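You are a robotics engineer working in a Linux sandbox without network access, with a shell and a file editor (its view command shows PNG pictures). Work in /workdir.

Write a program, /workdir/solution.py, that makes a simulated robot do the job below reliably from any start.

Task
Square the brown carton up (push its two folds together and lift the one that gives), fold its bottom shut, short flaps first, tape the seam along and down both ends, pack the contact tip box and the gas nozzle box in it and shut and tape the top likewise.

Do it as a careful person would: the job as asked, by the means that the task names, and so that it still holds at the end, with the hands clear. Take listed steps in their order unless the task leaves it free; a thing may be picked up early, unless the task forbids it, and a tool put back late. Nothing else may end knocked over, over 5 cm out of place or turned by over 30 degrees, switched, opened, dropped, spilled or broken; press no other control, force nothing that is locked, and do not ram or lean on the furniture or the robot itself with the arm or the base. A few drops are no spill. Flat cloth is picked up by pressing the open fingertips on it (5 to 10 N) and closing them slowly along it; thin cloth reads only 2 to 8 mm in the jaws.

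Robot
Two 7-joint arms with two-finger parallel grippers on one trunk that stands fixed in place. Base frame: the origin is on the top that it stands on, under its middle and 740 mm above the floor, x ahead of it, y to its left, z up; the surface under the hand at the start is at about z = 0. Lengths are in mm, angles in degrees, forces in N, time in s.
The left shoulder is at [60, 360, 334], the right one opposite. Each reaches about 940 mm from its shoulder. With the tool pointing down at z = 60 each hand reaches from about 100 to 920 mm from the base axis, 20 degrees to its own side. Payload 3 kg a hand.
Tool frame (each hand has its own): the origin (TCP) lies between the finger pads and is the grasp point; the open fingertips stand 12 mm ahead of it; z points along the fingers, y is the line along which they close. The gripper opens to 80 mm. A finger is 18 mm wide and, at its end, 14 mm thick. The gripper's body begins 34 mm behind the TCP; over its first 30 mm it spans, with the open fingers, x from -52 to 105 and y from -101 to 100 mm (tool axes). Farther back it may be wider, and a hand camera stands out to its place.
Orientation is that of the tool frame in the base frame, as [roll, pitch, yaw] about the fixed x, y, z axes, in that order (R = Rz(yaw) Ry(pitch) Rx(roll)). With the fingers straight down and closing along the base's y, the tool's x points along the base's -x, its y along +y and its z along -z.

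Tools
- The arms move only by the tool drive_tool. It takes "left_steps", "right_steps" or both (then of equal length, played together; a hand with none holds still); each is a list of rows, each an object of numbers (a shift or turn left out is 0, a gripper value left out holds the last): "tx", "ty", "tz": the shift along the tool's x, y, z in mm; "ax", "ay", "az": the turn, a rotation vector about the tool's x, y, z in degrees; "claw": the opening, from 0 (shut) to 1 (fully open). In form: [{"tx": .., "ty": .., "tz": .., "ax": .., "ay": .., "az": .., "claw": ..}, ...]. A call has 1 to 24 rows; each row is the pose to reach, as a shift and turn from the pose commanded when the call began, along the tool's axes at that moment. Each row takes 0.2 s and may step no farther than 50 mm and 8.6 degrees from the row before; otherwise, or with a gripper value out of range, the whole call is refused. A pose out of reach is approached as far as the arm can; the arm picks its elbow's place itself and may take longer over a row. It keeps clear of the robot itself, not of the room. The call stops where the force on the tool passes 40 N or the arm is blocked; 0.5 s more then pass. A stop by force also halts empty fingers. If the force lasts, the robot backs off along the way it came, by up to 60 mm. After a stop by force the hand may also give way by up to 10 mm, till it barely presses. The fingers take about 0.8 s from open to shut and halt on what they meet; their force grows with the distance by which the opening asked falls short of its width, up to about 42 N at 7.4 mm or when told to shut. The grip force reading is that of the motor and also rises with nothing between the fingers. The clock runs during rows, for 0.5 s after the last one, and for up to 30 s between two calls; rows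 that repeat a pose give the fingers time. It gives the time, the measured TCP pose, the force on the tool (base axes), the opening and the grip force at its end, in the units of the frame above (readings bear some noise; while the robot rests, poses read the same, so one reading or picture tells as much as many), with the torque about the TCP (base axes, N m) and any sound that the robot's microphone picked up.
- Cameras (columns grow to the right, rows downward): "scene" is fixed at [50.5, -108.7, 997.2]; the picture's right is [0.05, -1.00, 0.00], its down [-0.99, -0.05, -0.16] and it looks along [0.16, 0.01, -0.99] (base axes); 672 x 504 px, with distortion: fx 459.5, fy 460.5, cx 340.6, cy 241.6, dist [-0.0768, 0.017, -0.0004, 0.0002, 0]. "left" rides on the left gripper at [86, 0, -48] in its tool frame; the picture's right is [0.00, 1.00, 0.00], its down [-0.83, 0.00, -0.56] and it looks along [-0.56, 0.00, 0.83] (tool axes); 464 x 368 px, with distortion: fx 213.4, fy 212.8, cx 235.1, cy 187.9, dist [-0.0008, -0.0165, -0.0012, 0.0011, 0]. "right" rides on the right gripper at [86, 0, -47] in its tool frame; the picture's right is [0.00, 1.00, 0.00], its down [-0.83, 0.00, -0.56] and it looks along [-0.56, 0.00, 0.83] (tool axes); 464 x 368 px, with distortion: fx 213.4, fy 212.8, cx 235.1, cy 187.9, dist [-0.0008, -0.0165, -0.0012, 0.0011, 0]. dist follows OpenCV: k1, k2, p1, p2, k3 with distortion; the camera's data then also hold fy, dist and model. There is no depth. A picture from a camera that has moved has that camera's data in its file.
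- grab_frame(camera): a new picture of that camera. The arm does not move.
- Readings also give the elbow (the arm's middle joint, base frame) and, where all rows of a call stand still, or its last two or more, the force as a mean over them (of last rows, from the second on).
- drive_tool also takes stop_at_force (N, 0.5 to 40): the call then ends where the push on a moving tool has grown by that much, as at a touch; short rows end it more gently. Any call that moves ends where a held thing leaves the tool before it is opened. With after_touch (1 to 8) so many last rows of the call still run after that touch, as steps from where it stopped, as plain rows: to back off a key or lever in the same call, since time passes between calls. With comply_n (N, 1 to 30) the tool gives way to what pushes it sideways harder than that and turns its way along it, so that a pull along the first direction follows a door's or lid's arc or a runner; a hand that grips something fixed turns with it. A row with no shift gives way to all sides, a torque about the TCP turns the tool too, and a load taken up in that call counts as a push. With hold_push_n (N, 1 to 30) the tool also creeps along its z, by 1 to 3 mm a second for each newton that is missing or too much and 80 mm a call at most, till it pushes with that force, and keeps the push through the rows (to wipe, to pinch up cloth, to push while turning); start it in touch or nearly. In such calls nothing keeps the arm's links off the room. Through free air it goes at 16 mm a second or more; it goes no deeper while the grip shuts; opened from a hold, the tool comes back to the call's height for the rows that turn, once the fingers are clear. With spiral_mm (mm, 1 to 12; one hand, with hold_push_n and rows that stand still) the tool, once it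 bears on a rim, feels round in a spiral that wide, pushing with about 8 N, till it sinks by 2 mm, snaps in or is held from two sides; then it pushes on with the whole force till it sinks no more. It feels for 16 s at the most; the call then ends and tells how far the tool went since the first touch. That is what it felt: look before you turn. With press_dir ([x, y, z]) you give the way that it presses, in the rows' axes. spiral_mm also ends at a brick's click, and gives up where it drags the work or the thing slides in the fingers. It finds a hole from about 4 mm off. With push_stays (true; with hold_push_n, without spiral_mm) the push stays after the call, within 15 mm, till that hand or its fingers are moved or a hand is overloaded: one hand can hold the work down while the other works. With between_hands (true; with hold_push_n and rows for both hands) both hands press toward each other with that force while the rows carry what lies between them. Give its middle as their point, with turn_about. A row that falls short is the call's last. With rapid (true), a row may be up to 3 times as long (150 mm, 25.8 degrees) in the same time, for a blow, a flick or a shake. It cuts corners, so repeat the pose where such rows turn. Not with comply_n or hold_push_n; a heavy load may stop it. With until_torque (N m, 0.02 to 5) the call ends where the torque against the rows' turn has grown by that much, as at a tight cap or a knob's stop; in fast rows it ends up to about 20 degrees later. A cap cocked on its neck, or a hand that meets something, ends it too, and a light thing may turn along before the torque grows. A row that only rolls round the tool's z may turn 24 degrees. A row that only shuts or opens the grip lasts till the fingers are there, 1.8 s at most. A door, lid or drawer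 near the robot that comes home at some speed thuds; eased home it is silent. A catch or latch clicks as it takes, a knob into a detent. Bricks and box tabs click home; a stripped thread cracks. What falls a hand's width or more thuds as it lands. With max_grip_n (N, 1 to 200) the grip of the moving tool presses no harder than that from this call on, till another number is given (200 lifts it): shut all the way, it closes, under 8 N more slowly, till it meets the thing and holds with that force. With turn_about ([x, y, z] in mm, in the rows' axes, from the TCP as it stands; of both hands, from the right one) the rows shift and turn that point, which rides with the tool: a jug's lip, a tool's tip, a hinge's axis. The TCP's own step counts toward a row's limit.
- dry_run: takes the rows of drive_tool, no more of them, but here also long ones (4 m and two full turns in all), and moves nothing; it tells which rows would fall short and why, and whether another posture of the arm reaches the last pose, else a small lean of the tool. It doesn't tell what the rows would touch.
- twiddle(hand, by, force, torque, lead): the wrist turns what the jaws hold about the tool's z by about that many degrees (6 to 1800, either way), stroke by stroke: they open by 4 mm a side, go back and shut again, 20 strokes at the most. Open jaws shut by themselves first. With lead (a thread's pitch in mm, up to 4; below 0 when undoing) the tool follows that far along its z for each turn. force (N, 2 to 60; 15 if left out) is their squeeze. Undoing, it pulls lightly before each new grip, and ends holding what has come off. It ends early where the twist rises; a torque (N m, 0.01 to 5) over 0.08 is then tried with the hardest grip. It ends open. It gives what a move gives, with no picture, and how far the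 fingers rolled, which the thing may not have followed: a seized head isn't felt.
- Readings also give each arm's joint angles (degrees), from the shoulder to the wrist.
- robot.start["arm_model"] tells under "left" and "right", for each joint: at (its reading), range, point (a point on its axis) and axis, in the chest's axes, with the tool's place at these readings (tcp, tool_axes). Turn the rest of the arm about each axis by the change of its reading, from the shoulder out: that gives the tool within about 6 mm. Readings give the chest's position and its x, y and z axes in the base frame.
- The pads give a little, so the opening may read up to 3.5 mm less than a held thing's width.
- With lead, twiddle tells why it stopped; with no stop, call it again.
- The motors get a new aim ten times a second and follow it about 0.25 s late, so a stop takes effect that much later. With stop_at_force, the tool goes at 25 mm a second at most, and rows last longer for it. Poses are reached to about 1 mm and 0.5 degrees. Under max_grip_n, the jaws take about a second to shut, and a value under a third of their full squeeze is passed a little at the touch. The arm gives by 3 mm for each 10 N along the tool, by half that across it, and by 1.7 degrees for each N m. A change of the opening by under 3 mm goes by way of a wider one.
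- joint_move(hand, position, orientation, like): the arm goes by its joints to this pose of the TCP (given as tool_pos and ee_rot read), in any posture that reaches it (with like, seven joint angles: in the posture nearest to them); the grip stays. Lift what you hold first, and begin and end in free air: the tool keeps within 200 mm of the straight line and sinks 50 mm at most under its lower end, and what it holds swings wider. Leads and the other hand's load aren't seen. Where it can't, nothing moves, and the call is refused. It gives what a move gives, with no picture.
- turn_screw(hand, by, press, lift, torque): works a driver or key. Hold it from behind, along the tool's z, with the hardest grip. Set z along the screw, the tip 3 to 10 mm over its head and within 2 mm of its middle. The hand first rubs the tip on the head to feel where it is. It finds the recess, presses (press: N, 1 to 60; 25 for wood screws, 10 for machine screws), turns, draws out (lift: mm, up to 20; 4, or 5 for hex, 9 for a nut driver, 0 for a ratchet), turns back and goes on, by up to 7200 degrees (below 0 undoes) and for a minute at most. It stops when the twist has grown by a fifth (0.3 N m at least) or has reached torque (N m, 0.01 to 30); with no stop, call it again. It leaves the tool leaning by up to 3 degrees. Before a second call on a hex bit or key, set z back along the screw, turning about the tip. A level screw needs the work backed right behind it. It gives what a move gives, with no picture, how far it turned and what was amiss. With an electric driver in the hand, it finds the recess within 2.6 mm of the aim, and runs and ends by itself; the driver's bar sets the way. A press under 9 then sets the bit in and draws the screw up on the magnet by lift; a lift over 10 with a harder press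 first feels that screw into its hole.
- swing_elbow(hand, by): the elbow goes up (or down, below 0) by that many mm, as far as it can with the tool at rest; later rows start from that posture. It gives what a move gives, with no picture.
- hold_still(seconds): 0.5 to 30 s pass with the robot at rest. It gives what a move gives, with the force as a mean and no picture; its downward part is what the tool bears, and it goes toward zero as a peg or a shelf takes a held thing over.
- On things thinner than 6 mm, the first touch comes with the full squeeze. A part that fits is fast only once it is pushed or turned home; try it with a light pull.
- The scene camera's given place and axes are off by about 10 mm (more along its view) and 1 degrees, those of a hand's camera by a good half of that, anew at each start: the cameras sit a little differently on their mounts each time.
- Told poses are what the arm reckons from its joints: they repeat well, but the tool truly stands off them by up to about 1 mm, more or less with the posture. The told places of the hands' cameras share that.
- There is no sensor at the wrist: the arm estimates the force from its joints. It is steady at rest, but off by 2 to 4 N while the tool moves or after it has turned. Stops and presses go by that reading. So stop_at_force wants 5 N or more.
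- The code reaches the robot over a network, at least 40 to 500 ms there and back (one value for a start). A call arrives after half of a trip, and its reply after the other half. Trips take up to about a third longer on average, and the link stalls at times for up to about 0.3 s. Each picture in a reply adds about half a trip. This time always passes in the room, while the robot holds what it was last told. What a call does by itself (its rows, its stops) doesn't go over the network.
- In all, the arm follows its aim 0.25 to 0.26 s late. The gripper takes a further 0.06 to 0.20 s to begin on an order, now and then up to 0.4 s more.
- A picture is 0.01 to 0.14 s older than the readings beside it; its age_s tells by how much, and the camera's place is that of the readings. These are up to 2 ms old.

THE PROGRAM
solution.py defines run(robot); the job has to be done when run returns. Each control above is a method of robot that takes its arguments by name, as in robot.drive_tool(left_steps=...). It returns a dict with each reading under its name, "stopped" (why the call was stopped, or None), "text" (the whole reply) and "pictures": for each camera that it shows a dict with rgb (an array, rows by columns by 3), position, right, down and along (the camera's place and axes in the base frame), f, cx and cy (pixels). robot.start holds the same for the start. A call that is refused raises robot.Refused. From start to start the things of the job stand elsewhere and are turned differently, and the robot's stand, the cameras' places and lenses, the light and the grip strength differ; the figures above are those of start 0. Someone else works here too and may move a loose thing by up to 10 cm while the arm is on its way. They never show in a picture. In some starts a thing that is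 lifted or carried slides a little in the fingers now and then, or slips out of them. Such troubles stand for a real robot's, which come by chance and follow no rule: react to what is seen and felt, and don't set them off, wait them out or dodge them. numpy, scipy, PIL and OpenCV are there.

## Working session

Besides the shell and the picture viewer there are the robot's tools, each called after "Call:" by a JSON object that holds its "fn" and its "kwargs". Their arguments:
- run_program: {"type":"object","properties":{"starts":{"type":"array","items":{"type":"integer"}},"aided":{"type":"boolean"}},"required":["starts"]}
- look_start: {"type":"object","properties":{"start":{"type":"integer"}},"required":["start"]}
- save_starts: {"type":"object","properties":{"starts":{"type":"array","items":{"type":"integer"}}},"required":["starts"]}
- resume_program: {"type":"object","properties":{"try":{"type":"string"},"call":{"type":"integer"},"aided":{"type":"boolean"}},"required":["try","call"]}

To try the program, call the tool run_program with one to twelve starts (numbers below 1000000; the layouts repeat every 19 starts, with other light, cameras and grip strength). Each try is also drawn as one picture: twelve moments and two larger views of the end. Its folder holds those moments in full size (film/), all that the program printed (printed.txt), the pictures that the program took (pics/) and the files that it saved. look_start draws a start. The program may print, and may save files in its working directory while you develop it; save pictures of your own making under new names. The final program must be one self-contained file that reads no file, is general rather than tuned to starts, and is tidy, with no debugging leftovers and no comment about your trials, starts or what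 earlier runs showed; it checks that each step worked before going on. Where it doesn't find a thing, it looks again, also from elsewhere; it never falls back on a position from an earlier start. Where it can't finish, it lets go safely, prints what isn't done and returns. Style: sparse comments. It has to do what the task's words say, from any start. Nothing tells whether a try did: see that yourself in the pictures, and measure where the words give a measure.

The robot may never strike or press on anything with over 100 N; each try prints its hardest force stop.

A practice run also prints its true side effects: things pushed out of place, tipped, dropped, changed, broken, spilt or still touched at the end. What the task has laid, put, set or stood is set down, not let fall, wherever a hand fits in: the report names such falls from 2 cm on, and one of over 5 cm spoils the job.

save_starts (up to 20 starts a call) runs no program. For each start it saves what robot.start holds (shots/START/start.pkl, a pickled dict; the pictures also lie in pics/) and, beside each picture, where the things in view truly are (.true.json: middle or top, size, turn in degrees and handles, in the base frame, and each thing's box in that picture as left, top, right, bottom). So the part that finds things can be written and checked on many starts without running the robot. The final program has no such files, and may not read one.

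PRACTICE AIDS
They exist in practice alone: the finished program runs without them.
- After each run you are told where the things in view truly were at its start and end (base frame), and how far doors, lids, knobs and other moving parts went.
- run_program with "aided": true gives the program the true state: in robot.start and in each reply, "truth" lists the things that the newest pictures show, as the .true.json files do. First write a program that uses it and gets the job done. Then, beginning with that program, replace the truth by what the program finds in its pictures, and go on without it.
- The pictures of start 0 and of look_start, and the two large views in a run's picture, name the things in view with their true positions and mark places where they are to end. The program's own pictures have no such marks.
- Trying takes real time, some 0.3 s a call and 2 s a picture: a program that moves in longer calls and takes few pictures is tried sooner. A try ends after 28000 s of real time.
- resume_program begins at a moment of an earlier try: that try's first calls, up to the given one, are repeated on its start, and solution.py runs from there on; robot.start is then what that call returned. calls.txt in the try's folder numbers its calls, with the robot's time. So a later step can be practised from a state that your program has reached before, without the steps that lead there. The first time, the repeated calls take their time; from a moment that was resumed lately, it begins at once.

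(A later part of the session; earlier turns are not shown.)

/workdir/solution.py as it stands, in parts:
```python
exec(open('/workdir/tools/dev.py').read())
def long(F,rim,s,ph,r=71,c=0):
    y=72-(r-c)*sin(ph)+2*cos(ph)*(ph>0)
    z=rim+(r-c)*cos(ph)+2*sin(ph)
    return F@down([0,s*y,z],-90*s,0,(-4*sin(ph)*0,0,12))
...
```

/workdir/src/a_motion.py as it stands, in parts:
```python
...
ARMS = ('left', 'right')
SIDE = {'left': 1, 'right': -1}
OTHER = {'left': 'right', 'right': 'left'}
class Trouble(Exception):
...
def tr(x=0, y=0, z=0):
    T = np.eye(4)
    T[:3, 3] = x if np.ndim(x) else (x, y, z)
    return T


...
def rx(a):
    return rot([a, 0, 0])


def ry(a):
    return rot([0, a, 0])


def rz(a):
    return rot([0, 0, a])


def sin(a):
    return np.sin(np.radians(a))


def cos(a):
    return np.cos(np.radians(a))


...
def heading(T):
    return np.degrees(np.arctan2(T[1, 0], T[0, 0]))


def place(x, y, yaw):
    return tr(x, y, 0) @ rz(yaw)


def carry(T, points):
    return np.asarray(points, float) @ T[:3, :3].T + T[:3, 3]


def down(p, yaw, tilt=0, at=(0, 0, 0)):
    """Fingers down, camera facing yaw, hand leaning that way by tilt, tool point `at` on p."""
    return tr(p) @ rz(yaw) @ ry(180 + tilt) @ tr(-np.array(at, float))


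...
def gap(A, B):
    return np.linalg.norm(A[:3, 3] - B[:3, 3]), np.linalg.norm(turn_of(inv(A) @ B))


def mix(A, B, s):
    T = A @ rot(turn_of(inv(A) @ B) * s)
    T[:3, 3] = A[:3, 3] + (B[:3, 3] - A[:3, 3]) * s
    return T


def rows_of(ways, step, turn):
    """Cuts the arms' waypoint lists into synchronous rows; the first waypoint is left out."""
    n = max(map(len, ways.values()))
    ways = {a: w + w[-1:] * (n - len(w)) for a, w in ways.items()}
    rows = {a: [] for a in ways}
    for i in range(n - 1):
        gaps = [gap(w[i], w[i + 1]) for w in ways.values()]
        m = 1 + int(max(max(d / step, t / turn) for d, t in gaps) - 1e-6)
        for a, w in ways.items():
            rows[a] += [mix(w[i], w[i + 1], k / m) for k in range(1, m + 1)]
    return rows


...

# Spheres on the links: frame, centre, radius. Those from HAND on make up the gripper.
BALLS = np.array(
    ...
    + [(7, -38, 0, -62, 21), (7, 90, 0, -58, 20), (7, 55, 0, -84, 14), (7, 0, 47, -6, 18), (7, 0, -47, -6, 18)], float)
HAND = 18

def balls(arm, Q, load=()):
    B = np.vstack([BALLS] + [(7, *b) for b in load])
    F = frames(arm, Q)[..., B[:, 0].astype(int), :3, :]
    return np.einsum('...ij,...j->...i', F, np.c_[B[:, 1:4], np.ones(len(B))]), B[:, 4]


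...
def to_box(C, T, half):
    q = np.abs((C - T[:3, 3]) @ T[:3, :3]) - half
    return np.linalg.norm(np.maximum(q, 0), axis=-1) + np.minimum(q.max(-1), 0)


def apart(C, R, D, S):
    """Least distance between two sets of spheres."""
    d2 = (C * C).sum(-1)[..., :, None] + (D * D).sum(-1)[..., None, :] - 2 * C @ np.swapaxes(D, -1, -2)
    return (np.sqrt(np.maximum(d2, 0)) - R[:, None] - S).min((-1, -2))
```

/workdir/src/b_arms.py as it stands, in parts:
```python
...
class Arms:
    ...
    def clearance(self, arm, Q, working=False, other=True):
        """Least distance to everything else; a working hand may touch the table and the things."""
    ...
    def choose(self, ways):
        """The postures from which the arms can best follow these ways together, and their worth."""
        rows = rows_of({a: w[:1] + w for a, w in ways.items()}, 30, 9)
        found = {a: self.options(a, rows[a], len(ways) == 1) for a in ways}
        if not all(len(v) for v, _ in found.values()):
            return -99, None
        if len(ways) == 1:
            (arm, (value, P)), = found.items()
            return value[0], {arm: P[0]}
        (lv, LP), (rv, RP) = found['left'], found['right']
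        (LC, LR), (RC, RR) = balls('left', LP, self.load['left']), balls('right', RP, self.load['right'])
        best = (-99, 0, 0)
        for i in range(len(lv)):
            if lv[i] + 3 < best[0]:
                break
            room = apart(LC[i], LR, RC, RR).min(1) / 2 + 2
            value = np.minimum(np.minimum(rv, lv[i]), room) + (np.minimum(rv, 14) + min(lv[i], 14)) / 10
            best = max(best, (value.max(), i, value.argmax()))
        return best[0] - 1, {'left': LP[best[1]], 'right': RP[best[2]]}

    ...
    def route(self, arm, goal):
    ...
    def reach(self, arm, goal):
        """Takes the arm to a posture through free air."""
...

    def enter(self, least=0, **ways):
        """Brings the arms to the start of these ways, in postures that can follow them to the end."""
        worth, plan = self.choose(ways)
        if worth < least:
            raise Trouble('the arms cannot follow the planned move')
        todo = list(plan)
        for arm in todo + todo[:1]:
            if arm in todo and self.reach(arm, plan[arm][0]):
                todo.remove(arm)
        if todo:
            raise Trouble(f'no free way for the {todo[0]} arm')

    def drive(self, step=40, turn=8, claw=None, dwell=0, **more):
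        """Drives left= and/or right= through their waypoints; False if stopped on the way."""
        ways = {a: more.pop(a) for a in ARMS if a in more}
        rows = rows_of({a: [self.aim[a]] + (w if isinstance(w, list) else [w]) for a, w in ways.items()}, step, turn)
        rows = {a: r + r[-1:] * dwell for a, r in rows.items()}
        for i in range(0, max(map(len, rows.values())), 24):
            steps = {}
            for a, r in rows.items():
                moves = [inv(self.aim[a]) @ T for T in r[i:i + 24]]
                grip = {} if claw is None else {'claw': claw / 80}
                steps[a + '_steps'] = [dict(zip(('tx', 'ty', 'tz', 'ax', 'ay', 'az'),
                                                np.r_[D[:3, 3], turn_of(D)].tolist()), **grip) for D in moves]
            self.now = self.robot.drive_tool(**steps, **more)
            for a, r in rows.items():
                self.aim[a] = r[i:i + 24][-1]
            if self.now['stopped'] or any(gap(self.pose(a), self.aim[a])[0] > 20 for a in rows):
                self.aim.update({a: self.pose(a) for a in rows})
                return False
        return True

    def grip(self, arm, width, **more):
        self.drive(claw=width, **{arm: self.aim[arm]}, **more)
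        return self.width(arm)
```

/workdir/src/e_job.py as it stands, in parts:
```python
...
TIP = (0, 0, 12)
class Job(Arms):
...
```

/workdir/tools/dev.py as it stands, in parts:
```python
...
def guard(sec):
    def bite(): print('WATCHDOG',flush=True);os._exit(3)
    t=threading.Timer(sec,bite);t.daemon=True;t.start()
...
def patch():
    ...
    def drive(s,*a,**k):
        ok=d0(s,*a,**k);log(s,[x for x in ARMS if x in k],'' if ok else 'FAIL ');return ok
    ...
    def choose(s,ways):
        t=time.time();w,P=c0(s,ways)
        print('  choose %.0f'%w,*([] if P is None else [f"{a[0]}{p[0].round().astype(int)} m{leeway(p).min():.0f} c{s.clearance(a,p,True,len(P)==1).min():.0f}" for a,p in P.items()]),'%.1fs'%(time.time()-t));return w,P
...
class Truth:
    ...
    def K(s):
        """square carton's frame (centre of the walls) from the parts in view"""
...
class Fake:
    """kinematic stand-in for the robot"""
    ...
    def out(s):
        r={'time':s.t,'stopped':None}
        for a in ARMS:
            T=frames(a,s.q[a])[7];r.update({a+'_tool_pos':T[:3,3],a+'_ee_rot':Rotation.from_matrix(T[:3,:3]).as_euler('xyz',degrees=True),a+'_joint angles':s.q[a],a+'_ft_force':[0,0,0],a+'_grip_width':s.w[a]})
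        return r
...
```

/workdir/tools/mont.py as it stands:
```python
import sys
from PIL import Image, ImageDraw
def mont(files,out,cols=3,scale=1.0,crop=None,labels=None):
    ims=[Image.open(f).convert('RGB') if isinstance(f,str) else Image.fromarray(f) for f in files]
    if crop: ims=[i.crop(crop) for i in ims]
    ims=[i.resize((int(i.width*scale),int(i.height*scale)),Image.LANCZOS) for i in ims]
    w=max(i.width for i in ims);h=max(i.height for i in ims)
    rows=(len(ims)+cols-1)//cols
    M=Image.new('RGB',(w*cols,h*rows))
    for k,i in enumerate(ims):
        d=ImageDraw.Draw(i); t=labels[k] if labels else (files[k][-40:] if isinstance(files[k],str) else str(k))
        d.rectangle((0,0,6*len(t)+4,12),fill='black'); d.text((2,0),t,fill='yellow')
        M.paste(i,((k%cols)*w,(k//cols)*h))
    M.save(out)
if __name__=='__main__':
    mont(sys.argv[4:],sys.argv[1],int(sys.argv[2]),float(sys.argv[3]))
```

View /workdir/v/a.png

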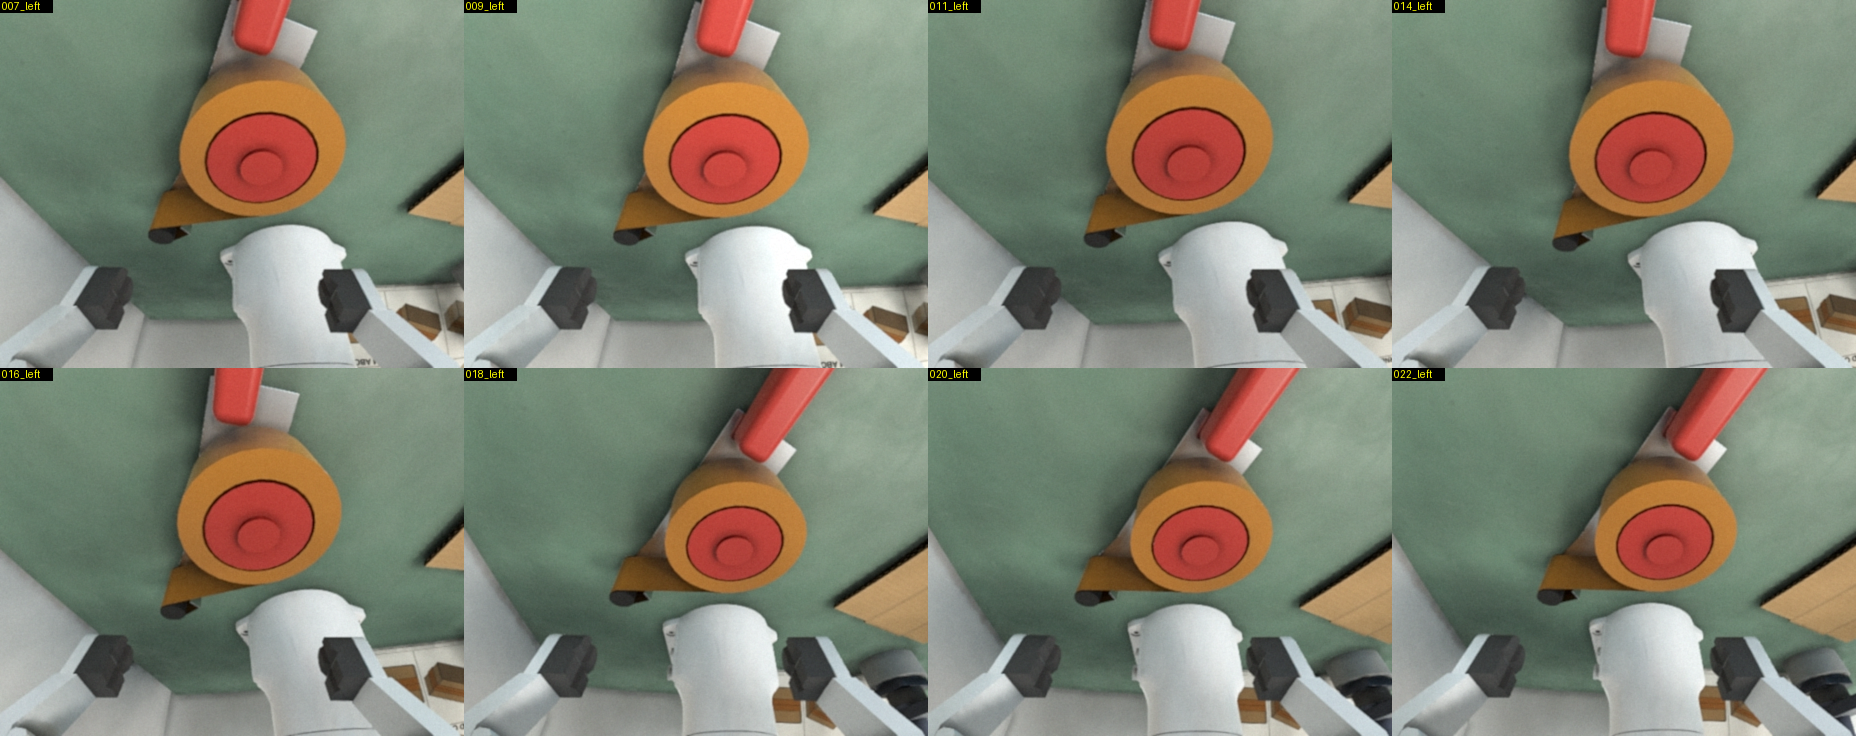

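```bash
cd /workdir; python3 - <<'E'
import sys,glob;sys.path.insert(0,'tools')
from mont import mont
from PIL import Image
import numpy as np
f=sorted(glob.glob('runs/005*/pics/0[0-9][1-9]_right.png')+glob.glob('runs/006*/pics/0[1-9]*_right.png'))
mont([np.array(Image.open(x).convert('RGB')) for x in f],'v/a.png',4,1.0,labels=[x[5:8]+x[-14:] for x in f])
E
```

```text
(no output)
```

View /workdir/v/a.png

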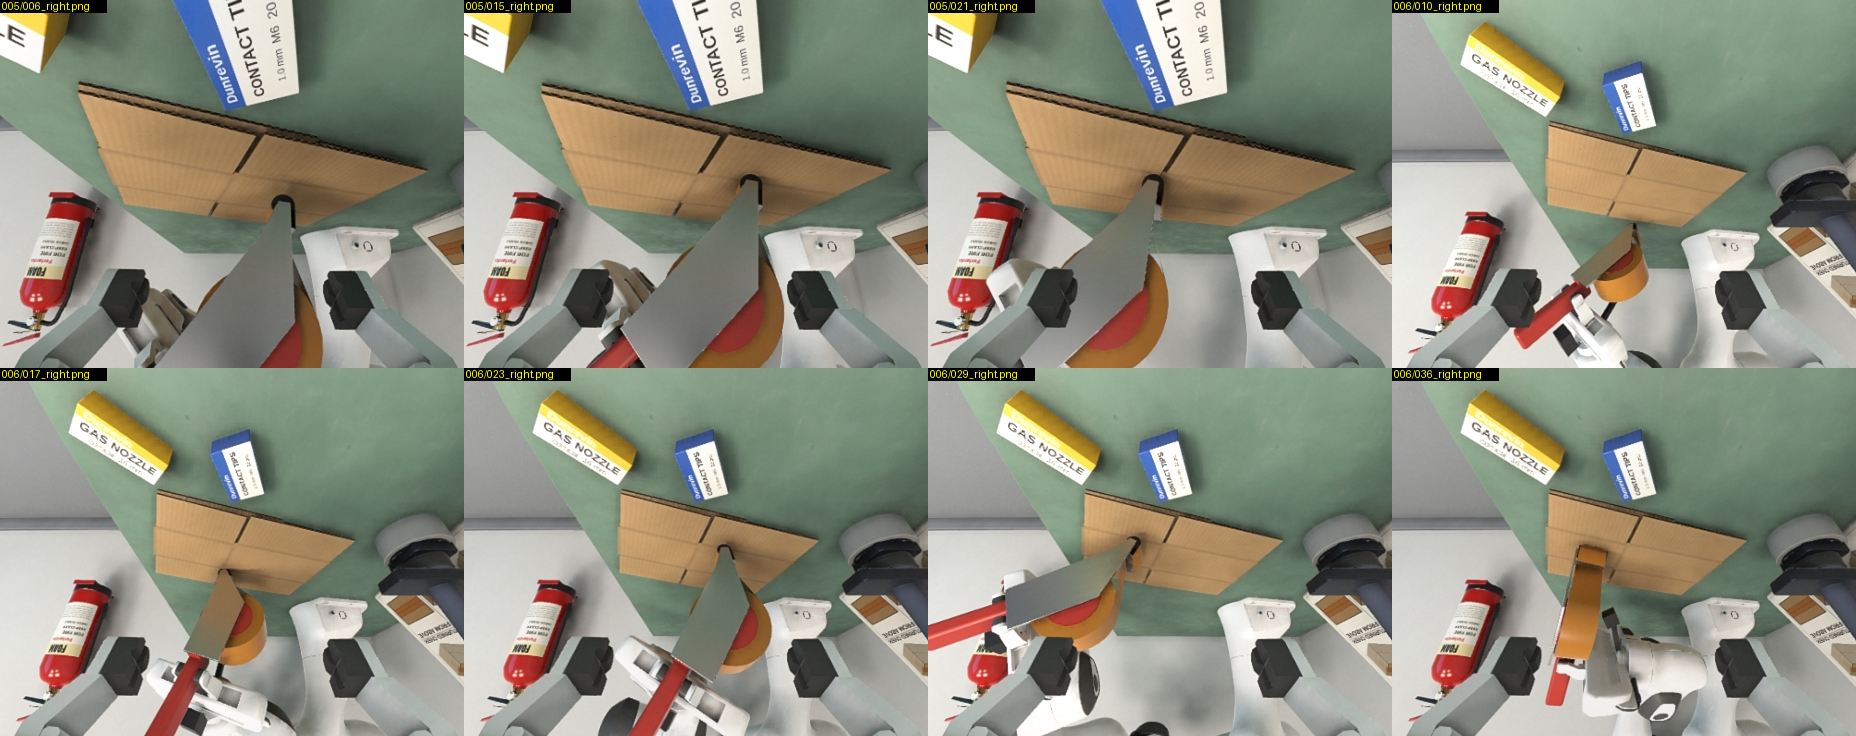

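```bash
cd /workdir; cat >> src/e_job.py <<'E'

    def best(self, choices):
        """Of several (ways, note) choices, the one that the arms follow most easily."""
        return max(choices, key=lambda c: self.choose(c[0])[0])

    @staticmethod
    def arc(angle, bite=None):
        """A flap's free edge (inward, up) from its crease, pressed in a little while it stands steep."""
        r = 71 - (np.interp(angle, [0, 45, 70], [4.5, 1, 0]) if bite is None else bite)
        return r * sin(angle) - 2 * cos(angle) * (angle > 0), r * cos(angle) + 2 * sin(angle)

    def crease_short(self, F, end):
        def way(side):
            def at(*a):
                inward, up = self.arc(*a)
                return F @ down([end * (102 - inward), side * 33, up - 4], -90 * side, 0, TIP)
            return ([at(0, -30), at(0, -3)] + [at(a) for a in (0, 10, 20, 30, 45, 60, 75, 90, 104)]
                    + [at(80, 0), at(55, -5), at(35, -55)])
        ways, arm = self.best([({a: way(side)}, a) for a in ARMS for side in (1, -1)])
        w = ways[arm]
        self.grip(arm, 0)
        self.enter(**ways)
        self.drive(step=20, **{arm: w[1]})
        self.drive(step=3, **{arm: w[2]})
        self.drive(step=7, **{arm: w[3:-3]})
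        self.drive(step=15, **{arm: w[-3:]})

    def long_way(self, F, side, tilts):
        def at(angle, bite=None):
            inward, up = self.arc(angle, bite)
            tilt = np.interp(angle, [0, 30, 90], tilts)
            return F @ down([0, side * (72 - inward), up + 3 * sin(tilt)], -90 * side, -tilt, TIP)
        return ([at(0, -30), at(0, -3)] + [at(a) for a in (0, 10, 20, 30, 45, 60, 75, 90)]
                + [at(70, 0), at(45, -5), at(25, -50)])

    def first_long(self, F):
        """One hand keeps both short flaps down till the long flap that the other folds has caught them."""
        choices = []
        for holder in ARMS:
            for side in (1, -1):
                hold = [F @ down([0, -side * 37, z], 90 * side, 0, TIP) for z in (95, 45, -1)]
                fold = self.long_way(F, side, (20, 35, 25))
                away = [tr(0, 0, 105) @ hold[2], tr(0, SIDE[holder] * 170, 115) @ hold[2]]
                choices.append(({holder: hold + hold[2:] * 5 + away, OTHER[holder]: fold[:1] * 3 + fold[1:6] + fold[5:6] * 2 + fold[6:]}, holder))
        ways, holder = self.best(choices)
        folder = OTHER[holder]
        hold, fold = ways[holder], ways[folder]
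        self.grip(holder, 80)
        self.grip(folder, 0)
        self.enter(-5, **ways)
        self.drive(step=20, **{holder: hold[1]})
        self.drive(step=6, **{holder: hold[2]})
        self.drive(step=20, **{folder: fold[3]})
        self.drive(step=3, **{folder: fold[4]})
        self.drive(step=5, **{folder: fold[5:8]})
        self.drive(step=20, **{holder: hold[-2:]})
        self.drive(step=7, **{folder: fold[10:-3]})
        self.drive(step=15, **{folder: fold[-3:]})
E
cat > exp/t1.py <<'E'
exec(open('/workdir/tools/dev.py').read())
guard(200);patch()
for x,z in((320,162.5),(320,94),(278,162.5),(278,94)):
    print(x,z)
    j=Job(Fake(7));j.bounds=np.array([[-150,-700],[900,690.]])
    F=place(x,0,90)@tr(0,0,z)
    j.things['carton']=(F@tr(0,0,-45),np.array([104,74,116]))
    try:j.first_long(F)
    except Trouble as e:print(e)
E
python3 exp/t1.py | cut -c1-150 | grep -v "lag"
```

```text
320 162.5
  choose -6 l[ 109  -17  -57  138  -18   52 -116] m20 c39 r[ 45 -26  24 155 -12  42  76] m16 c29 0.3s
  choose -7 l[ 95 -21 -36 146 -15  52  70] m10 c27 r[144 -66 -82 119 -45  87 -98] m18 c30 0.3s
  choose -6 l[ 45 -26  24 155 -12  42  76] m16 c29 r[-50  39 105 136 -43  63 -98] m21 c23 0.2s
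  choose -7 l[ -39   45   93  121  -29   76 -110] m41 c30 r[ 95 -21 -36 146 -15  52  70] m10 c37 0.4s
  choose -6 l[ 109  -17  -57  138  -18   52 -116] m20 c39 r[ 45 -26  24 155 -12  42  76] m16 c29 0.2s
the arms cannot follow the planned move
320 94
  choose -7 l[-42  33  93 140 -44  52 -98] m16 c35 r[ 24 -21  46 159  -8  29  76] m9 c28 0.2s
  choose -7 l[107 -13 -50 150 -16  40  70] m5 c29 r[-35  68  91 122 -51  81 -98] m24 c30 0.3s
  choose -7 l[ 24 -21  46 159  -8  29  76] m9 c28 r[-42  33  93 140 -44  52 -98] m16 c41 0.2s
  choose -7 l[ -35   47   84  125  -33   69 -110] m40 c30 r[-49  30 104 148 -41  48  88] m6 c21 0.4s
  choose -7 l[-42  33  93 140 -44  52 -98] m16 c35 r[ 24 -21  46 159  -8  29  76] m9 c28 0.2s
the arms cannot follow the planned move
278 162.5
  choose -6 l[  90  -17  -35  143  -12   51 -116] m14 c41 r[ 53 -28  22 157 -13  45  82] m14 c23 0.1s
  choose -7 l[ 82 -21 -19 150  -9  51  70] m5 c30 r[-37  69 101 125 -47  87 -92] m23 c30 0.3s
  choose -7 l[ 53 -28  22 157 -13  45  82] m14 c23 r[-56  34 114 141 -36  59 -98] m16 c16 0.1s
  choose -7 l[ -44   40   97  128  -24   72 -110] m34 c30 r[ 96 -24 -33 150 -16  52  76] m6 c17 0.3s
  choose -6 l[  90  -17  -35  143  -12   51 -116] m14 c41 r[ 53 -28  22 157 -13  45  82] m14 c23 0.1s
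the arms cannot follow the planned move
278 94
  choose -8 l[-48  27 101 145 -38  47 -98] m10 c29 r[ 35 -23  42 161  -9  31  82] m0 c21 0.2s
  choose -8 l[  4 -24  63 153  32  44  40] m1 c2 r[-37  72  93 128 -54  82 -92] m20 c30 0.2s
  choose -8 l[ 35 -23  42 161  -9  31  82] m0 c21 r[-45  35  98 144 -46  52 -92] m10 c24 0.1s
  choose -7 l[ -38   50   89  130  -36   68 -104] m35 c30 r[  4 -24  63 153  32  44  40] m1 c12 0.4s
  choose -7 l[ -38   50   89  130  -36   68 -104] m35 c30 r[  4 -24  63 153  32  44  40] m1 c12 0.3s
the arms cannot follow the planned move
```

```bash
cd /workdir; python3 - <<'E'
s=open('src/b_arms.py').read()
s=s.replace("""            room = apart(LC[i], LR, RC, RR).min(1) / 2 + 2
""","""            room = np.minimum(apart(LC[i, :, :WRIST], LR[:WRIST], RC, RR),
                              apart(LC[i], LR, RC[:, :, :WRIST], RR[:WRIST])).min(1) / 2
""")
open('src/b_arms.py','w').write(s)
s=open('src/a_motion.py').read()
s=s.replace("HAND = 18","WRIST, HAND = 15, 18").replace("Those from HAND on make up the gripper.","From WRIST on they ride with the tool; from HAND on they are the gripper.")
open('src/a_motion.py','w').write(s)
E
cat >> tools/dev.py <<'E'
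def hand_parts(w):
    P={'body':(tr(0,0,-46),[22,101,12]),'body2':(tr(0,0,-82),[30,101,26]),'block':(tr(-40,0,-61),[12,17,19]),'cam':(tr(92,0,-60)@ry(-34),[12,12,12]),
       'stalk':(tr(57,0,-80)@ry(-25),[32,5,5]),'bump':(tr(-55,0,-126),[30,25,16])}
    for k in range(4):P[f'wrist{k}']=(tr(0,0,-135)@rz(22.5*k),[44,9,25]);P[f'link{k}']=(tr(0,0,-225)@rz(22.5*k),[51,10,65])
    for s in(1,-1):P[f'pad{s}']=(tr(0,s*(w/2+7),2),[9,7,10]);P[f'fin{s}']=(tr(0,s*(w/2+15),-21),[10,11,13])
    return P
def _pts(T,h):
    g=np.stack(np.meshgrid(*[np.linspace(-x,x,int(x/3)+2) for x in h]),-1).reshape(-1,3);return carry(T,g[(np.abs(g)>=np.array(h)-1e-6).any(1)])
def nearest(A,B,n=2):
    o=[]
    for a,(Ta,ha) in A.items():
        p=None
        for b,(Tb,hb) in B.items():
            if np.linalg.norm(Ta[:3,3]-Tb[:3,3])>np.linalg.norm(ha)+np.linalg.norm(hb)+40:continue
            if p is None:p=_pts(Ta,ha)
            o.append((round(float(to_box(p,Tb,np.array(hb)).min())),a,b))
    return sorted(o)[:n]
def hand_at(T,w,skip=()):return {k:(T@A,h) for k,(A,h) in hand_parts(w).items() if not k.startswith(skip)}
def carton_parts(F,short=(0,0),long=(0,0),foot=0):
    """F at long pivots; flaps: +x,-x / +y,-y"""
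    P={}
    for k,s in enumerate((1,-1)):
        P[f'swall{s}']=(F@tr(102*s,0,-47.5),[2,72,43.5]);P[f'lwall{s}']=(F@tr(0,72*s,-45.5),[102,2,45.5])
        P[f'sflap{s}']=(F@tr(102*s,0,-4)@ry(-s*short[k])@tr(0,0,35.5),[2,67,35.5]);P[f'lflap{s}']=(F@tr(0,72*s,0)@rx(s*long[k])@tr(0,0,35.5),[100,2,35.5])
    return P
E
cat > exp/t2.py <<'E'
exec(open('/workdir/tools/dev.py').read())
j=Job(Fake(7));F=tr(0,0,162)
for tl in((20,35,25),(25,45,25)):
  fold=j.long_way(F,1,tl)
  H=F@down([0,-37,-1],90,0,TIP)
  print('holder/carton',nearest(hand_at(H,80,('pad','fin')),carton_parts(F,(90,90),(30,0)),3))
  for k in range(6):print(k,nearest(hand_at(fold[k],0),hand_at(H,80)))
  for z in(20,40,60,80,105):print('up',z,nearest(hand_at(fold[5],0),hand_at(tr(0,0,z)@H,80)))
  for k,a in zip(range(5,10),(30,45,60,75,90)):print('c',a,nearest(hand_at(fold[k],0,('pad','fin')),carton_parts(F,(90,90),(a,0))))
E
python3 exp/t2.py;python3 exp/t1.py | cut -c1-150 | grep -v "lag"
```

```text
holder/carton [(3, 'body2', 'lflap-1'), (11, 'body', 'lflap-1'), (20, 'block', 'lflap1')]
0 [(15, 'block', 'bump'), (19, 'body', 'bump')]
1 [(-6, 'block', 'bump'), (19, 'body', 'bump')]
2 [(-6, 'block', 'bump'), (19, 'body', 'bump')]
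3 [(-10, 'block', 'bump'), (14, 'body', 'bump')]
4 [(-14, 'block', 'bump'), (8, 'body', 'bump')]
5 [(-15, 'block', 'bump'), (5, 'body', 'bump')]
up 20 [(-9, 'block', 'bump'), (8, 'body2', 'bump')]
up 40 [(-2, 'block', 'bump'), (10, 'bump', 'bump')]
up 60 [(-4, 'bump', 'bump'), (13, 'block', 'block')]
up 80 [(-8, 'bump', 'bump'), (13, 'block', 'block')]
up 105 [(2, 'bump', 'bump'), (23, 'block', 'block')]
c 30 [(47, 'body', 'lflap1'), (61, 'block', 'lflap1')]
c 45 [(47, 'body', 'lflap1'), (62, 'block', 'lflap1')]
c 60 [(47, 'body', 'lflap1'), (61, 'cam', 'lflap1')]
c 75 [(41, 'body', 'lflap1'), (48, 'cam', 'lflap1')]
c 90 [(34, 'body', 'lflap1'), (38, 'body', 'sflap-1')]
holder/carton [(3, 'body2', 'lflap-1'), (11, 'body', 'lflap-1'), (20, 'block', 'lflap1')]
0 [(18, 'block', 'bump'), (21, 'pad-1', 'bump')]
1 [(0, 'block', 'bump'), (24, 'body', 'bump')]
2 [(0, 'block', 'bump'), (24, 'body', 'bump')]
3 [(-2, 'block', 'bump'), (20, 'body', 'bump')]
4 [(-5, 'block', 'bump'), (15, 'body', 'bump')]
5 [(-7, 'block', 'bump'), (13, 'body', 'bump')]
up 20 [(-1, 'block', 'bump'), (18, 'pad-1', 'block')]
up 40 [(11, 'block', 'bump'), (24, 'bump', 'bump')]
up 60 [(17, 'bump', 'bump'), (26, 'block', 'block')]
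up 80 [(17, 'bump', 'bump'), (26, 'block', 'block')]
up 105 [(24, 'bump', 'bump'), (33, 'block', 'block')]
c 30 [(47, 'body', 'lflap1'), (61, 'block', 'lflap1')]
c 45 [(47, 'body', 'lflap1'), (62, 'block', 'lflap1')]
c 60 [(45, 'body', 'lflap1'), (56, 'cam', 'lflap1')]
c 75 [(40, 'body', 'lflap1'), (46, 'cam', 'lflap1')]
c 90 [(34, 'body', 'lflap1'), (38, 'body', 'sflap-1')]
320 162.5
  choose 9 l[ 125  -30  -72  137  -34   58 -104] m20 c24 r[ 45 -26  24 155 -12  42  76] m16 c29 0.2s
  choose 11 l[ 95 -21 -36 146 -15  52  70] m10 c27 r[144 -66 -82 119 -45  87 -98] m18 c30 0.1s
  choose 6 l[ 45 -26  24 155 -12  42  76] m16 c29 r[-35  83 108 132 -73  98 -80] m6 c17 0.1s
  choose 12 l[ -39   45   93  121  -29   76 -110] m41 c30 r[ 95 -21 -36 146 -15  52  70] m10 c37 0.4s
  choose 12 l[ -39   45   93  121  -29   76 -110] m41 c30 r[ 95 -21 -36 146 -15  52  70] m10 c37 0.4s
320 94
  choose 11 l[-42  33  93 140 -44  52 -98] m16 c35 r[ 24 -21  46 159  -8  29  76] m9 c28 0.1s
  choose 6 l[107 -13 -50 150 -16  40  70] m5 c29 r[-35  68  91 122 -51  81 -98] m24 c30 0.1s
  choose 4 l[ 24 -21  46 159  -8  29  76] m9 c28 r[140 -57 -86 137 -64  69 -86] m16 c11 0.1s
  choose 7 l[ -35   47   84  125  -33   69 -110] m40 c30 r[-49  30 104 148 -41  48  88] m6 c21 0.2s
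  choose 11 l[-42  33  93 140 -44  52 -98] m16 c35 r[ 24 -21  46 159  -8  29  76] m9 c28 0.1s
no free way for the right arm
278 162.5
  choose 5 l[ 116  -27  -60  142  -28   55 -104] m15 c15 r[ 53 -28  22 157 -13  45  82] m14 c23 0.1s
  choose 6 l[ 82 -21 -19 150  -9  51  70] m5 c30 r[-37  69 101 125 -47  87 -92] m23 c30 0.1s
  choose 3 l[ 53 -28  22 157 -13  45  82] m14 c23 r[-40  67 107 138 -62  83 -80] m17 c6 0.1s
  choose 7 l[ -44   40   97  128  -24   72 -110] m34 c30 r[ 96 -24 -33 150 -16  52  76] m6 c17 0.3s
  choose 7 l[ -44   40   97  128  -24   72 -110] m34 c30 r[ 96 -24 -33 150 -16  52  76] m6 c17 0.2s
no free way for the right arm
278 94
  choose 1 l[-48  27 101 145 -38  47 -98] m10 c29 r[ 35 -23  42 161  -9  31  82] m0 c21 0.1s
  choose 1 l[  4 -24  63 153  32  44  40] m1 c2 r[-37  72  93 128 -54  82 -92] m20 c30 0.1s
  choose 0 l[ 35 -23  42 161  -9  31  82] m0 c21 r[-42  46  97 143 -56  60 -86] m11 c11 0.1s
  choose 1 l[ -38   50   89  130  -36   68 -104] m35 c30 r[  4 -24  63 153  32  44  40] m1 c12 0.3s
  choose 1 l[ -38   50   89  130  -36   68 -104] m35 c30 r[  4 -24  63 153  32  44  40] m1 c12 0.3s
!!! LIMIT right [ 21. -52.  33. 175.  31.  56.  24.]
```

```bash
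cd /workdir; python3 - <<'E'
s=open('src/b_arms.py').read()
i=s.index("    def enter(self");j=s.index("    def drive(self")
s=s[:i]+'''    def enter(self, plan):
        todo = list(plan)
        for arm in todo + todo[:1]:
            if arm in todo and self.reach(arm, plan[arm][0]):
                todo.remove(arm)
        if todo:
            raise Trouble(f'no free way for the {todo[0]} arm')

    def select(self, scripts):
        """The script that the arms follow best, its worth and their joint paths.

        A script is a list of stages, each the arguments of a drive or a check to call; the first gives the start."""
        found = []
        for script in scripts:
            ways = {a: [script[0][a]] for a in ARMS if a in script[0]}
            for stage in script[1:]:
                if not callable(stage):
                    parts = {a: listed(stage.get(a, w[-1])) for a, w in ways.items()}
                    for a, part in parts.items():
                        ways[a] += part + part[-1:] * (max(map(len, parts.values())) - len(part))
            found.append((script, *self.choose(ways)))
            if found[-1][1] > 11:
                break
        return max(found, key=lambda f: f[1])

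    def perform(self, *scripts):
        script, worth, plan = self.select(scripts)
        if worth < -1:
            raise Trouble('the arms cannot follow the planned move')
        if 'claw' in script[0]:
            self.drive(claw=script[0]['claw'], **{a: self.aim[a] for a in plan})
        self.enter(plan)
        for stage in script[1:]:
            if callable(stage):
                stage()
            elif not self.drive(**stage):
                raise Trouble('a hand met more resistance than it should')
        return script

'''+s[j:]
s=s.replace("(w if isinstance(w, list) else [w])","listed(w)")
s=s.replace("grip = {} if claw is None else {'claw': claw / 80}","grip = {} if claw is None else {'claw': (claw[a] if isinstance(claw, dict) else claw) / 80}")
open('src/b_arms.py','w').write(s)
s=open('src/a_motion.py').read()
s=s.replace("def rows_of(","def listed(w):\n    return w if isinstance(w, list) else [w]\n\n\ndef rows_of(")
open('src/a_motion.py','w').write(s)
E
cat > src/e_job.py <<'E'
# ---------------------------------------------------------------- the job

TIP = (0, 0, 12)
UPRIGHT = np.array([[-1, 0, 0, 0], [0, 0, 1, 0], [0, 1, 0, 0], [0, 0, 0, 1.]])


def arc(angle, bite=None):
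    """A flap's free edge (inward, up) from its crease, pressed in a little while it stands steep."""
    r = 71 - (np.interp(angle, [0, 45, 70], [4.5, 1, 0]) if bite is None else bite)
    return r * sin(angle) - 2 * cos(angle) * (angle > 0), r * cos(angle) + 2 * sin(angle)


def gun_at(F, x, z, lean, y=0):
    """The tape gun with its roller's middle at (x, z) over the seam, set to be drawn toward -x."""
    return F @ tr(x, y, z) @ rz(180) @ UPRIGHT @ rz(-lean) @ tr(-141, 50, 0)


class Job(Arms):
    def rest(self, arm):
        goal = down([400, 400 * SIDE[arm], 300], 0)
        if gap(self.aim[arm], goal)[0] > 5:
            self.perform([{arm: goal}])

    def roll_scripts(self, F, angle, spot):
        """Both hands take the carton by its ends and roll it about its length; F is its place on the table."""
        turns = np.linspace(0, angle, 1 + abs(angle) // 15)
        a = np.abs(turns)
        if abs(angle) == 90:
            high, holds = 74 * cos(a) + 116 * sin(a), [(0, 0), (-angle, 33)]
        else:
            high, holds = 74 * sin(a) + np.maximum(116 * cos(a), -50 * cos(a)), [(180, -13)]
            high = np.maximum(high, np.interp(a, [0, 90, 130, 180], [0, 118, 100, 0]))
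        high[1:-1] += 12
        for roll, grip in holds:
            def hands(rows, out):
                def hand(arm, i):
                    T = mix(F, spot, turns[i] / angle) @ tr(0, 0, high[i]) @ rx(turns[i]) @ tr(0, 0, grip) @ rx(roll)
                    tilt = -15 * cos(roll + turns[i])
                    return T @ rz(90 - 90 * SIDE[arm]) @ tr(104 + out + 9 * abs(sin(tilt))) @ ry(tilt - 90) @ tr(0, 0, -12)
                return {arm: [hand(arm, i) for i in rows] for arm in ARMS}
            yield [dict({a: w[0] for a, w in hands([0], 35).items()}, claw=40), dict(hands([0], 5), step=20),
                   dict(hands([0], -3.5), step=3), dict(hands(range(1, len(a) - 1), -3.5), step=15, turn=5),
                   dict(hands([-1], -3.5), step=6, turn=3), dict(hands([-1], 4), step=4), dict(hands([-1], 35), step=20)]

    def short_scripts(self, F, end, arm):
        for side in (1, -1):
            def at(*a):
                inward, up = arc(*a)
                return F @ down([end * (102 - inward), side * 33, up - 4], -90 * side, 0, TIP)
            yield [{arm: at(0, -35), 'claw': 0}, {arm: at(0, -3), 'step': 20}, {arm: at(0), 'step': 3},
                   {arm: [at(a) for a in (10, 20, 30, 45, 60, 75, 90, 104)], 'step': 7},
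                   {arm: [at(80, 0), at(55, -5), at(35, -55)], 'step': 15}]

    @staticmethod
    def long_pose(F, side, x, tilts, angle, bite=None, out=0):
        inward, up = arc(angle, bite)
        tilt = np.interp(angle, [0, 30, 90], tilts)
        return F @ down([x, side * (72 - inward + out), up + 3 * sin(tilt)], -90 * side, -tilt, TIP)

    def first_long_scripts(self, F):
        """One hand keeps both short flaps down till the long flap that the other folds has caught them."""
        for side in (-1, 1):
            for arm in ARMS:
                holder = OTHER[arm]
                hold = lambda z, x=0: F @ down([x * SIDE[holder], -side * 35, z], 90 * side, 0, TIP)
                at = lambda *a: self.long_pose(F, side, 55 * SIDE[arm], (20, 35, 20), *a)
                yield [{holder: hold(105), arm: at(0, -40, 70), 'claw': {holder: 80, arm: 0}, 'side': side},
                       {holder: hold(45), 'step': 20}, {holder: hold(-1), 'step': 6},
                       {arm: [at(0, -20), at(0, -3)], 'step': 20}, {arm: at(0), 'step': 3},
                       {arm: [at(a) for a in (10, 20, 30)], 'step': 5},
                       {holder: [hold(105), hold(130, 190)], 'step': 25},
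                       {arm: [at(a) for a in (45, 60, 75, 90)], 'step': 7},
                       {arm: [at(70, 0), at(45, -5), at(25, -50)], 'step': 15}]

    def second_long_scripts(self, F, side, arm):
        for tilt in (10, 25):
            at = lambda *a: self.long_pose(F, side, 0, (tilt,) * 3, *a)
            yield [{arm: at(0, -35), 'claw': 0}, {arm: at(0, -3), 'step': 20}, {arm: at(0), 'step': 3},
                   {arm: [at(a) for a in (10, 20, 30, 45, 60, 75, 90)], 'step': 7},
                   {arm: [at(70, 0), at(45, -5), at(25, -50)], 'step': 15}]
E
cat > solution.py <<'E'
exec(open('/workdir/tools/dev.py').read())
def run(robot):
    guard(400);patch();j=Job(robot);t=Truth(robot)
    j.bounds=np.array([[-150,-700],[900,690.]])
    def F():
        t('scene');K=t.K()
        if K is None:K=tr(318,-7,117)@rz(90)@rx(-90)
        j.things['carton']=(K,np.array([104,116,74]))
        return place(K[0,3],K[1,3],heading(K))@tr(0,0,162.5)
    S=list(j.first_long_scripts(F()))
    for s in S:s.insert(3,t);s.insert(7,t);s.insert(10,t)
    side=j.perform(*S)[0]['side']
    j.rest('left')
    S=list(j.second_long_scripts(F(),-side,'right'))
    for s in S:s.insert(4,t)
    j.perform(*S);F()
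E
cat > exp/fake.py <<'E'
import sys
exec(open('/workdir/solution.py').read())
run(Fake(int(sys.argv[1]) if len(sys.argv)>1 else 7))
E
python3 exp/fake.py | cut -c1-130
```

```text
   T: 
  choose 11 l[ -42   49   91  114  -33   83 -116] m32 c36 r[ 77 -20 -19 147  -8  52  64] m9 c38 0.3s
  choose 12 l[ 77 -17 -18 145  -7  52  64] m10 c41 r[ -41   73  101  113  -50   98 -104] m20 c36 0.1s
1 l p[310 430 335] lag[0. 0. 0.] 0.0d F[0 0 0] w80 q[  7 -60 -20 163 -18  76   1] 
1 r p[626 -13 239] lag[0. 0. 0.] 0.0d F[0 0 0] w0 q[26 25  6 98 -3 57 33] 
12 l p[283  -7 219] lag[-0.  0. -0.] 0.0d F[0 0 0] w80 q[ 78 -11 -20 149  -5  42  63] 
14 l p[283  -7 174] lag[-0.  0.  0.] 0.0d F[0 0 0] w80 q[ 79  -4 -20 150  -3  34  61] 
   T: 
16 r p[394 -62 249] lag[-0. -0. -0.] 0.0d F[0 0 0] w0 q[-46  75 100 128 -52  91 -97] 
17 r p[394 -62 241] lag[-0. -0.  0.] 0.0d F[0 0 0] w0 q[-46  75  99 128 -53  91 -97] 
19 r p[364 -62 235] lag[0. 0. 0.] 0.0d F[0 0 0] w0 q[-44  80  96 126 -43  94 -97] 
   T: 
23 l p[283 183 304] lag[-0.  0. -0.] 0.0d F[0 0 0] w80 q[ 62 -53 -23 164 -20  68  55] 
26 r p[323 -62 177] lag[ 0. -0.  0.] 0.0d F[0 0 0] w0 q[-48  77  93 141 -59  82 -91] 
   T: 
28 r p[347 -62 285] lag[-0. -0. -0.] 0.0d F[0 0 0] w0 q[-45  77 103 127 -40  96 -94] 
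  choose 14 l[ 107   67 -123  153   51   84  -50] m21 c66 0.0s
   T: 
  choose 7 r[ 58 -25   8 153  -8  47  70] m18 c16 0.0s
  choose -5 r[ 38 -31  33 158 -11  40  76] m14 c-8 0.0s
36 r p[347 -62 285] lag[-0. -0. -0.] 0.0d F[0 0 0] w0 q[-45  77 103 127 -40  96 -94] Traceback (most recent call last):
  File "/workdir/exp/fake.py", line 3, in <module>
    run(Fake(int(sys.argv[1]) if len(sys.argv)>1 else 7))
    ~~~^^^^^^^^^^^^^^^^^^^^^^^^^^^^^^^^^^^^^^^^^^^^^^^^^^
  File "<string>", line 16, in run
  File "/workdir/src/b_arms.py", line 198, in perform
    self.enter(plan)
    ~~~~~~~~~~^^^^^^
  File "/workdir/src/b_arms.py", line 173, in enter
    raise Trouble(f'no free way for the {todo[0]} arm')
Trouble: no free way for the right arm
```

```bash
cd /workdir; cat > exp/t3.py <<'E'
exec(open('/workdir/tools/dev.py').read())
f=Fake(7);j=Job(f);j.bounds=np.array([[-150,-700],[900,690.]])
j.things['carton']=(tr(318,-7,117)@rz(90)@rx(-90),np.array([104,116,74]))
f.q['left']=np.array([107,67,-123,153,51,84,-50.]);f.q['right']=np.array([-45,77,103,127,-40,96,-94.]);j.now=f.out()
g=np.array([58,-25,8,153,-8,47,70.]);q=f.q['right']
print(j.clearance('right',q),j.clearance('right',g))
L=q+(g-q)*np.linspace(0,1,21)[:,None];print(j.clearance('right',L));print(j.clearance('right',L,other=False))
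for k in range(3):
    t=time.time();r=j.route('right',g);print(r and np.round(r),time.time()-t)
print(balls('left',f.q['left'])[0].round())
E
python3 exp/t3.py
```

```text
37.65081738726491 13.588659599881595
[ 37.7  -1.5 -39.3 -54.4 -72.2 -67.  -57.3 -57.9 -62.4 -69.5 -77.3 -84.4 -87.2 -80.6 -60.4 -49.6 -51.8 -31.  -11.6   4.3  13.6]
[ 37.7  -1.5 -39.3 -54.4 -72.2 -67.  -57.3 -57.9 -62.4 -69.5 -77.3 -84.4 -87.2 -80.6 -60.4 -49.6 -51.8 -31.  -11.6   4.3  39.8]
[[-45.  77. 103. 127. -40.  96. -94.]
 [-62.  74.  96. 129. -30.  75. -96.]
 [-52.  55.  68. 112. -22.  54. -57.]
 [ 40. -22.  -6. 141.  14.  40.  94.]
 [ 58. -25.   8. 153.  -8.  47.  70.]] 0.9158847332000732
[[ -45.   77.  103.  127.  -40.   96.  -94.]
 [ -36.   66.  101.  117.  -60.   73. -121.]
 [ -29.   49.   70.  111.  -91.   82. -129.]
 [  24.  -21.    6.  151.  -47.   63.  100.]
 [  58.  -25.    8.  153.   -8.   47.   70.]] 1.3344526290893555
None 2.592057466506958
[[ 37. 284. 368.]
 [ 18. 223. 395.]
 [ -1. 161. 422.]
 [  0. 116. 476.]
 [ 29.  97. 530.]
 [ 63.  59. 468.]
 [127.  93. 521.]
 [165. 122. 538.]
 [196. 174. 531.]
 [196. 245. 524.]
 [211. 303. 517.]
 [238. 351. 511.]
 [285. 384. 504.]
 [342. 336. 504.]
 [375. 368. 503.]
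 [399. 405. 539.]
 [398. 404. 493.]
 [398. 403. 443.]
 [397. 403. 408.]
 [456. 404. 419.]
 [397. 330. 358.]
 [397. 366. 358.]
 [397. 402. 358.]
 [397. 438. 357.]
 [396. 474. 357.]
 [435. 403. 357.]
 [307. 402. 355.]
 [342. 402. 380.]
 [396. 449. 301.]
 [397. 355. 302.]]
```

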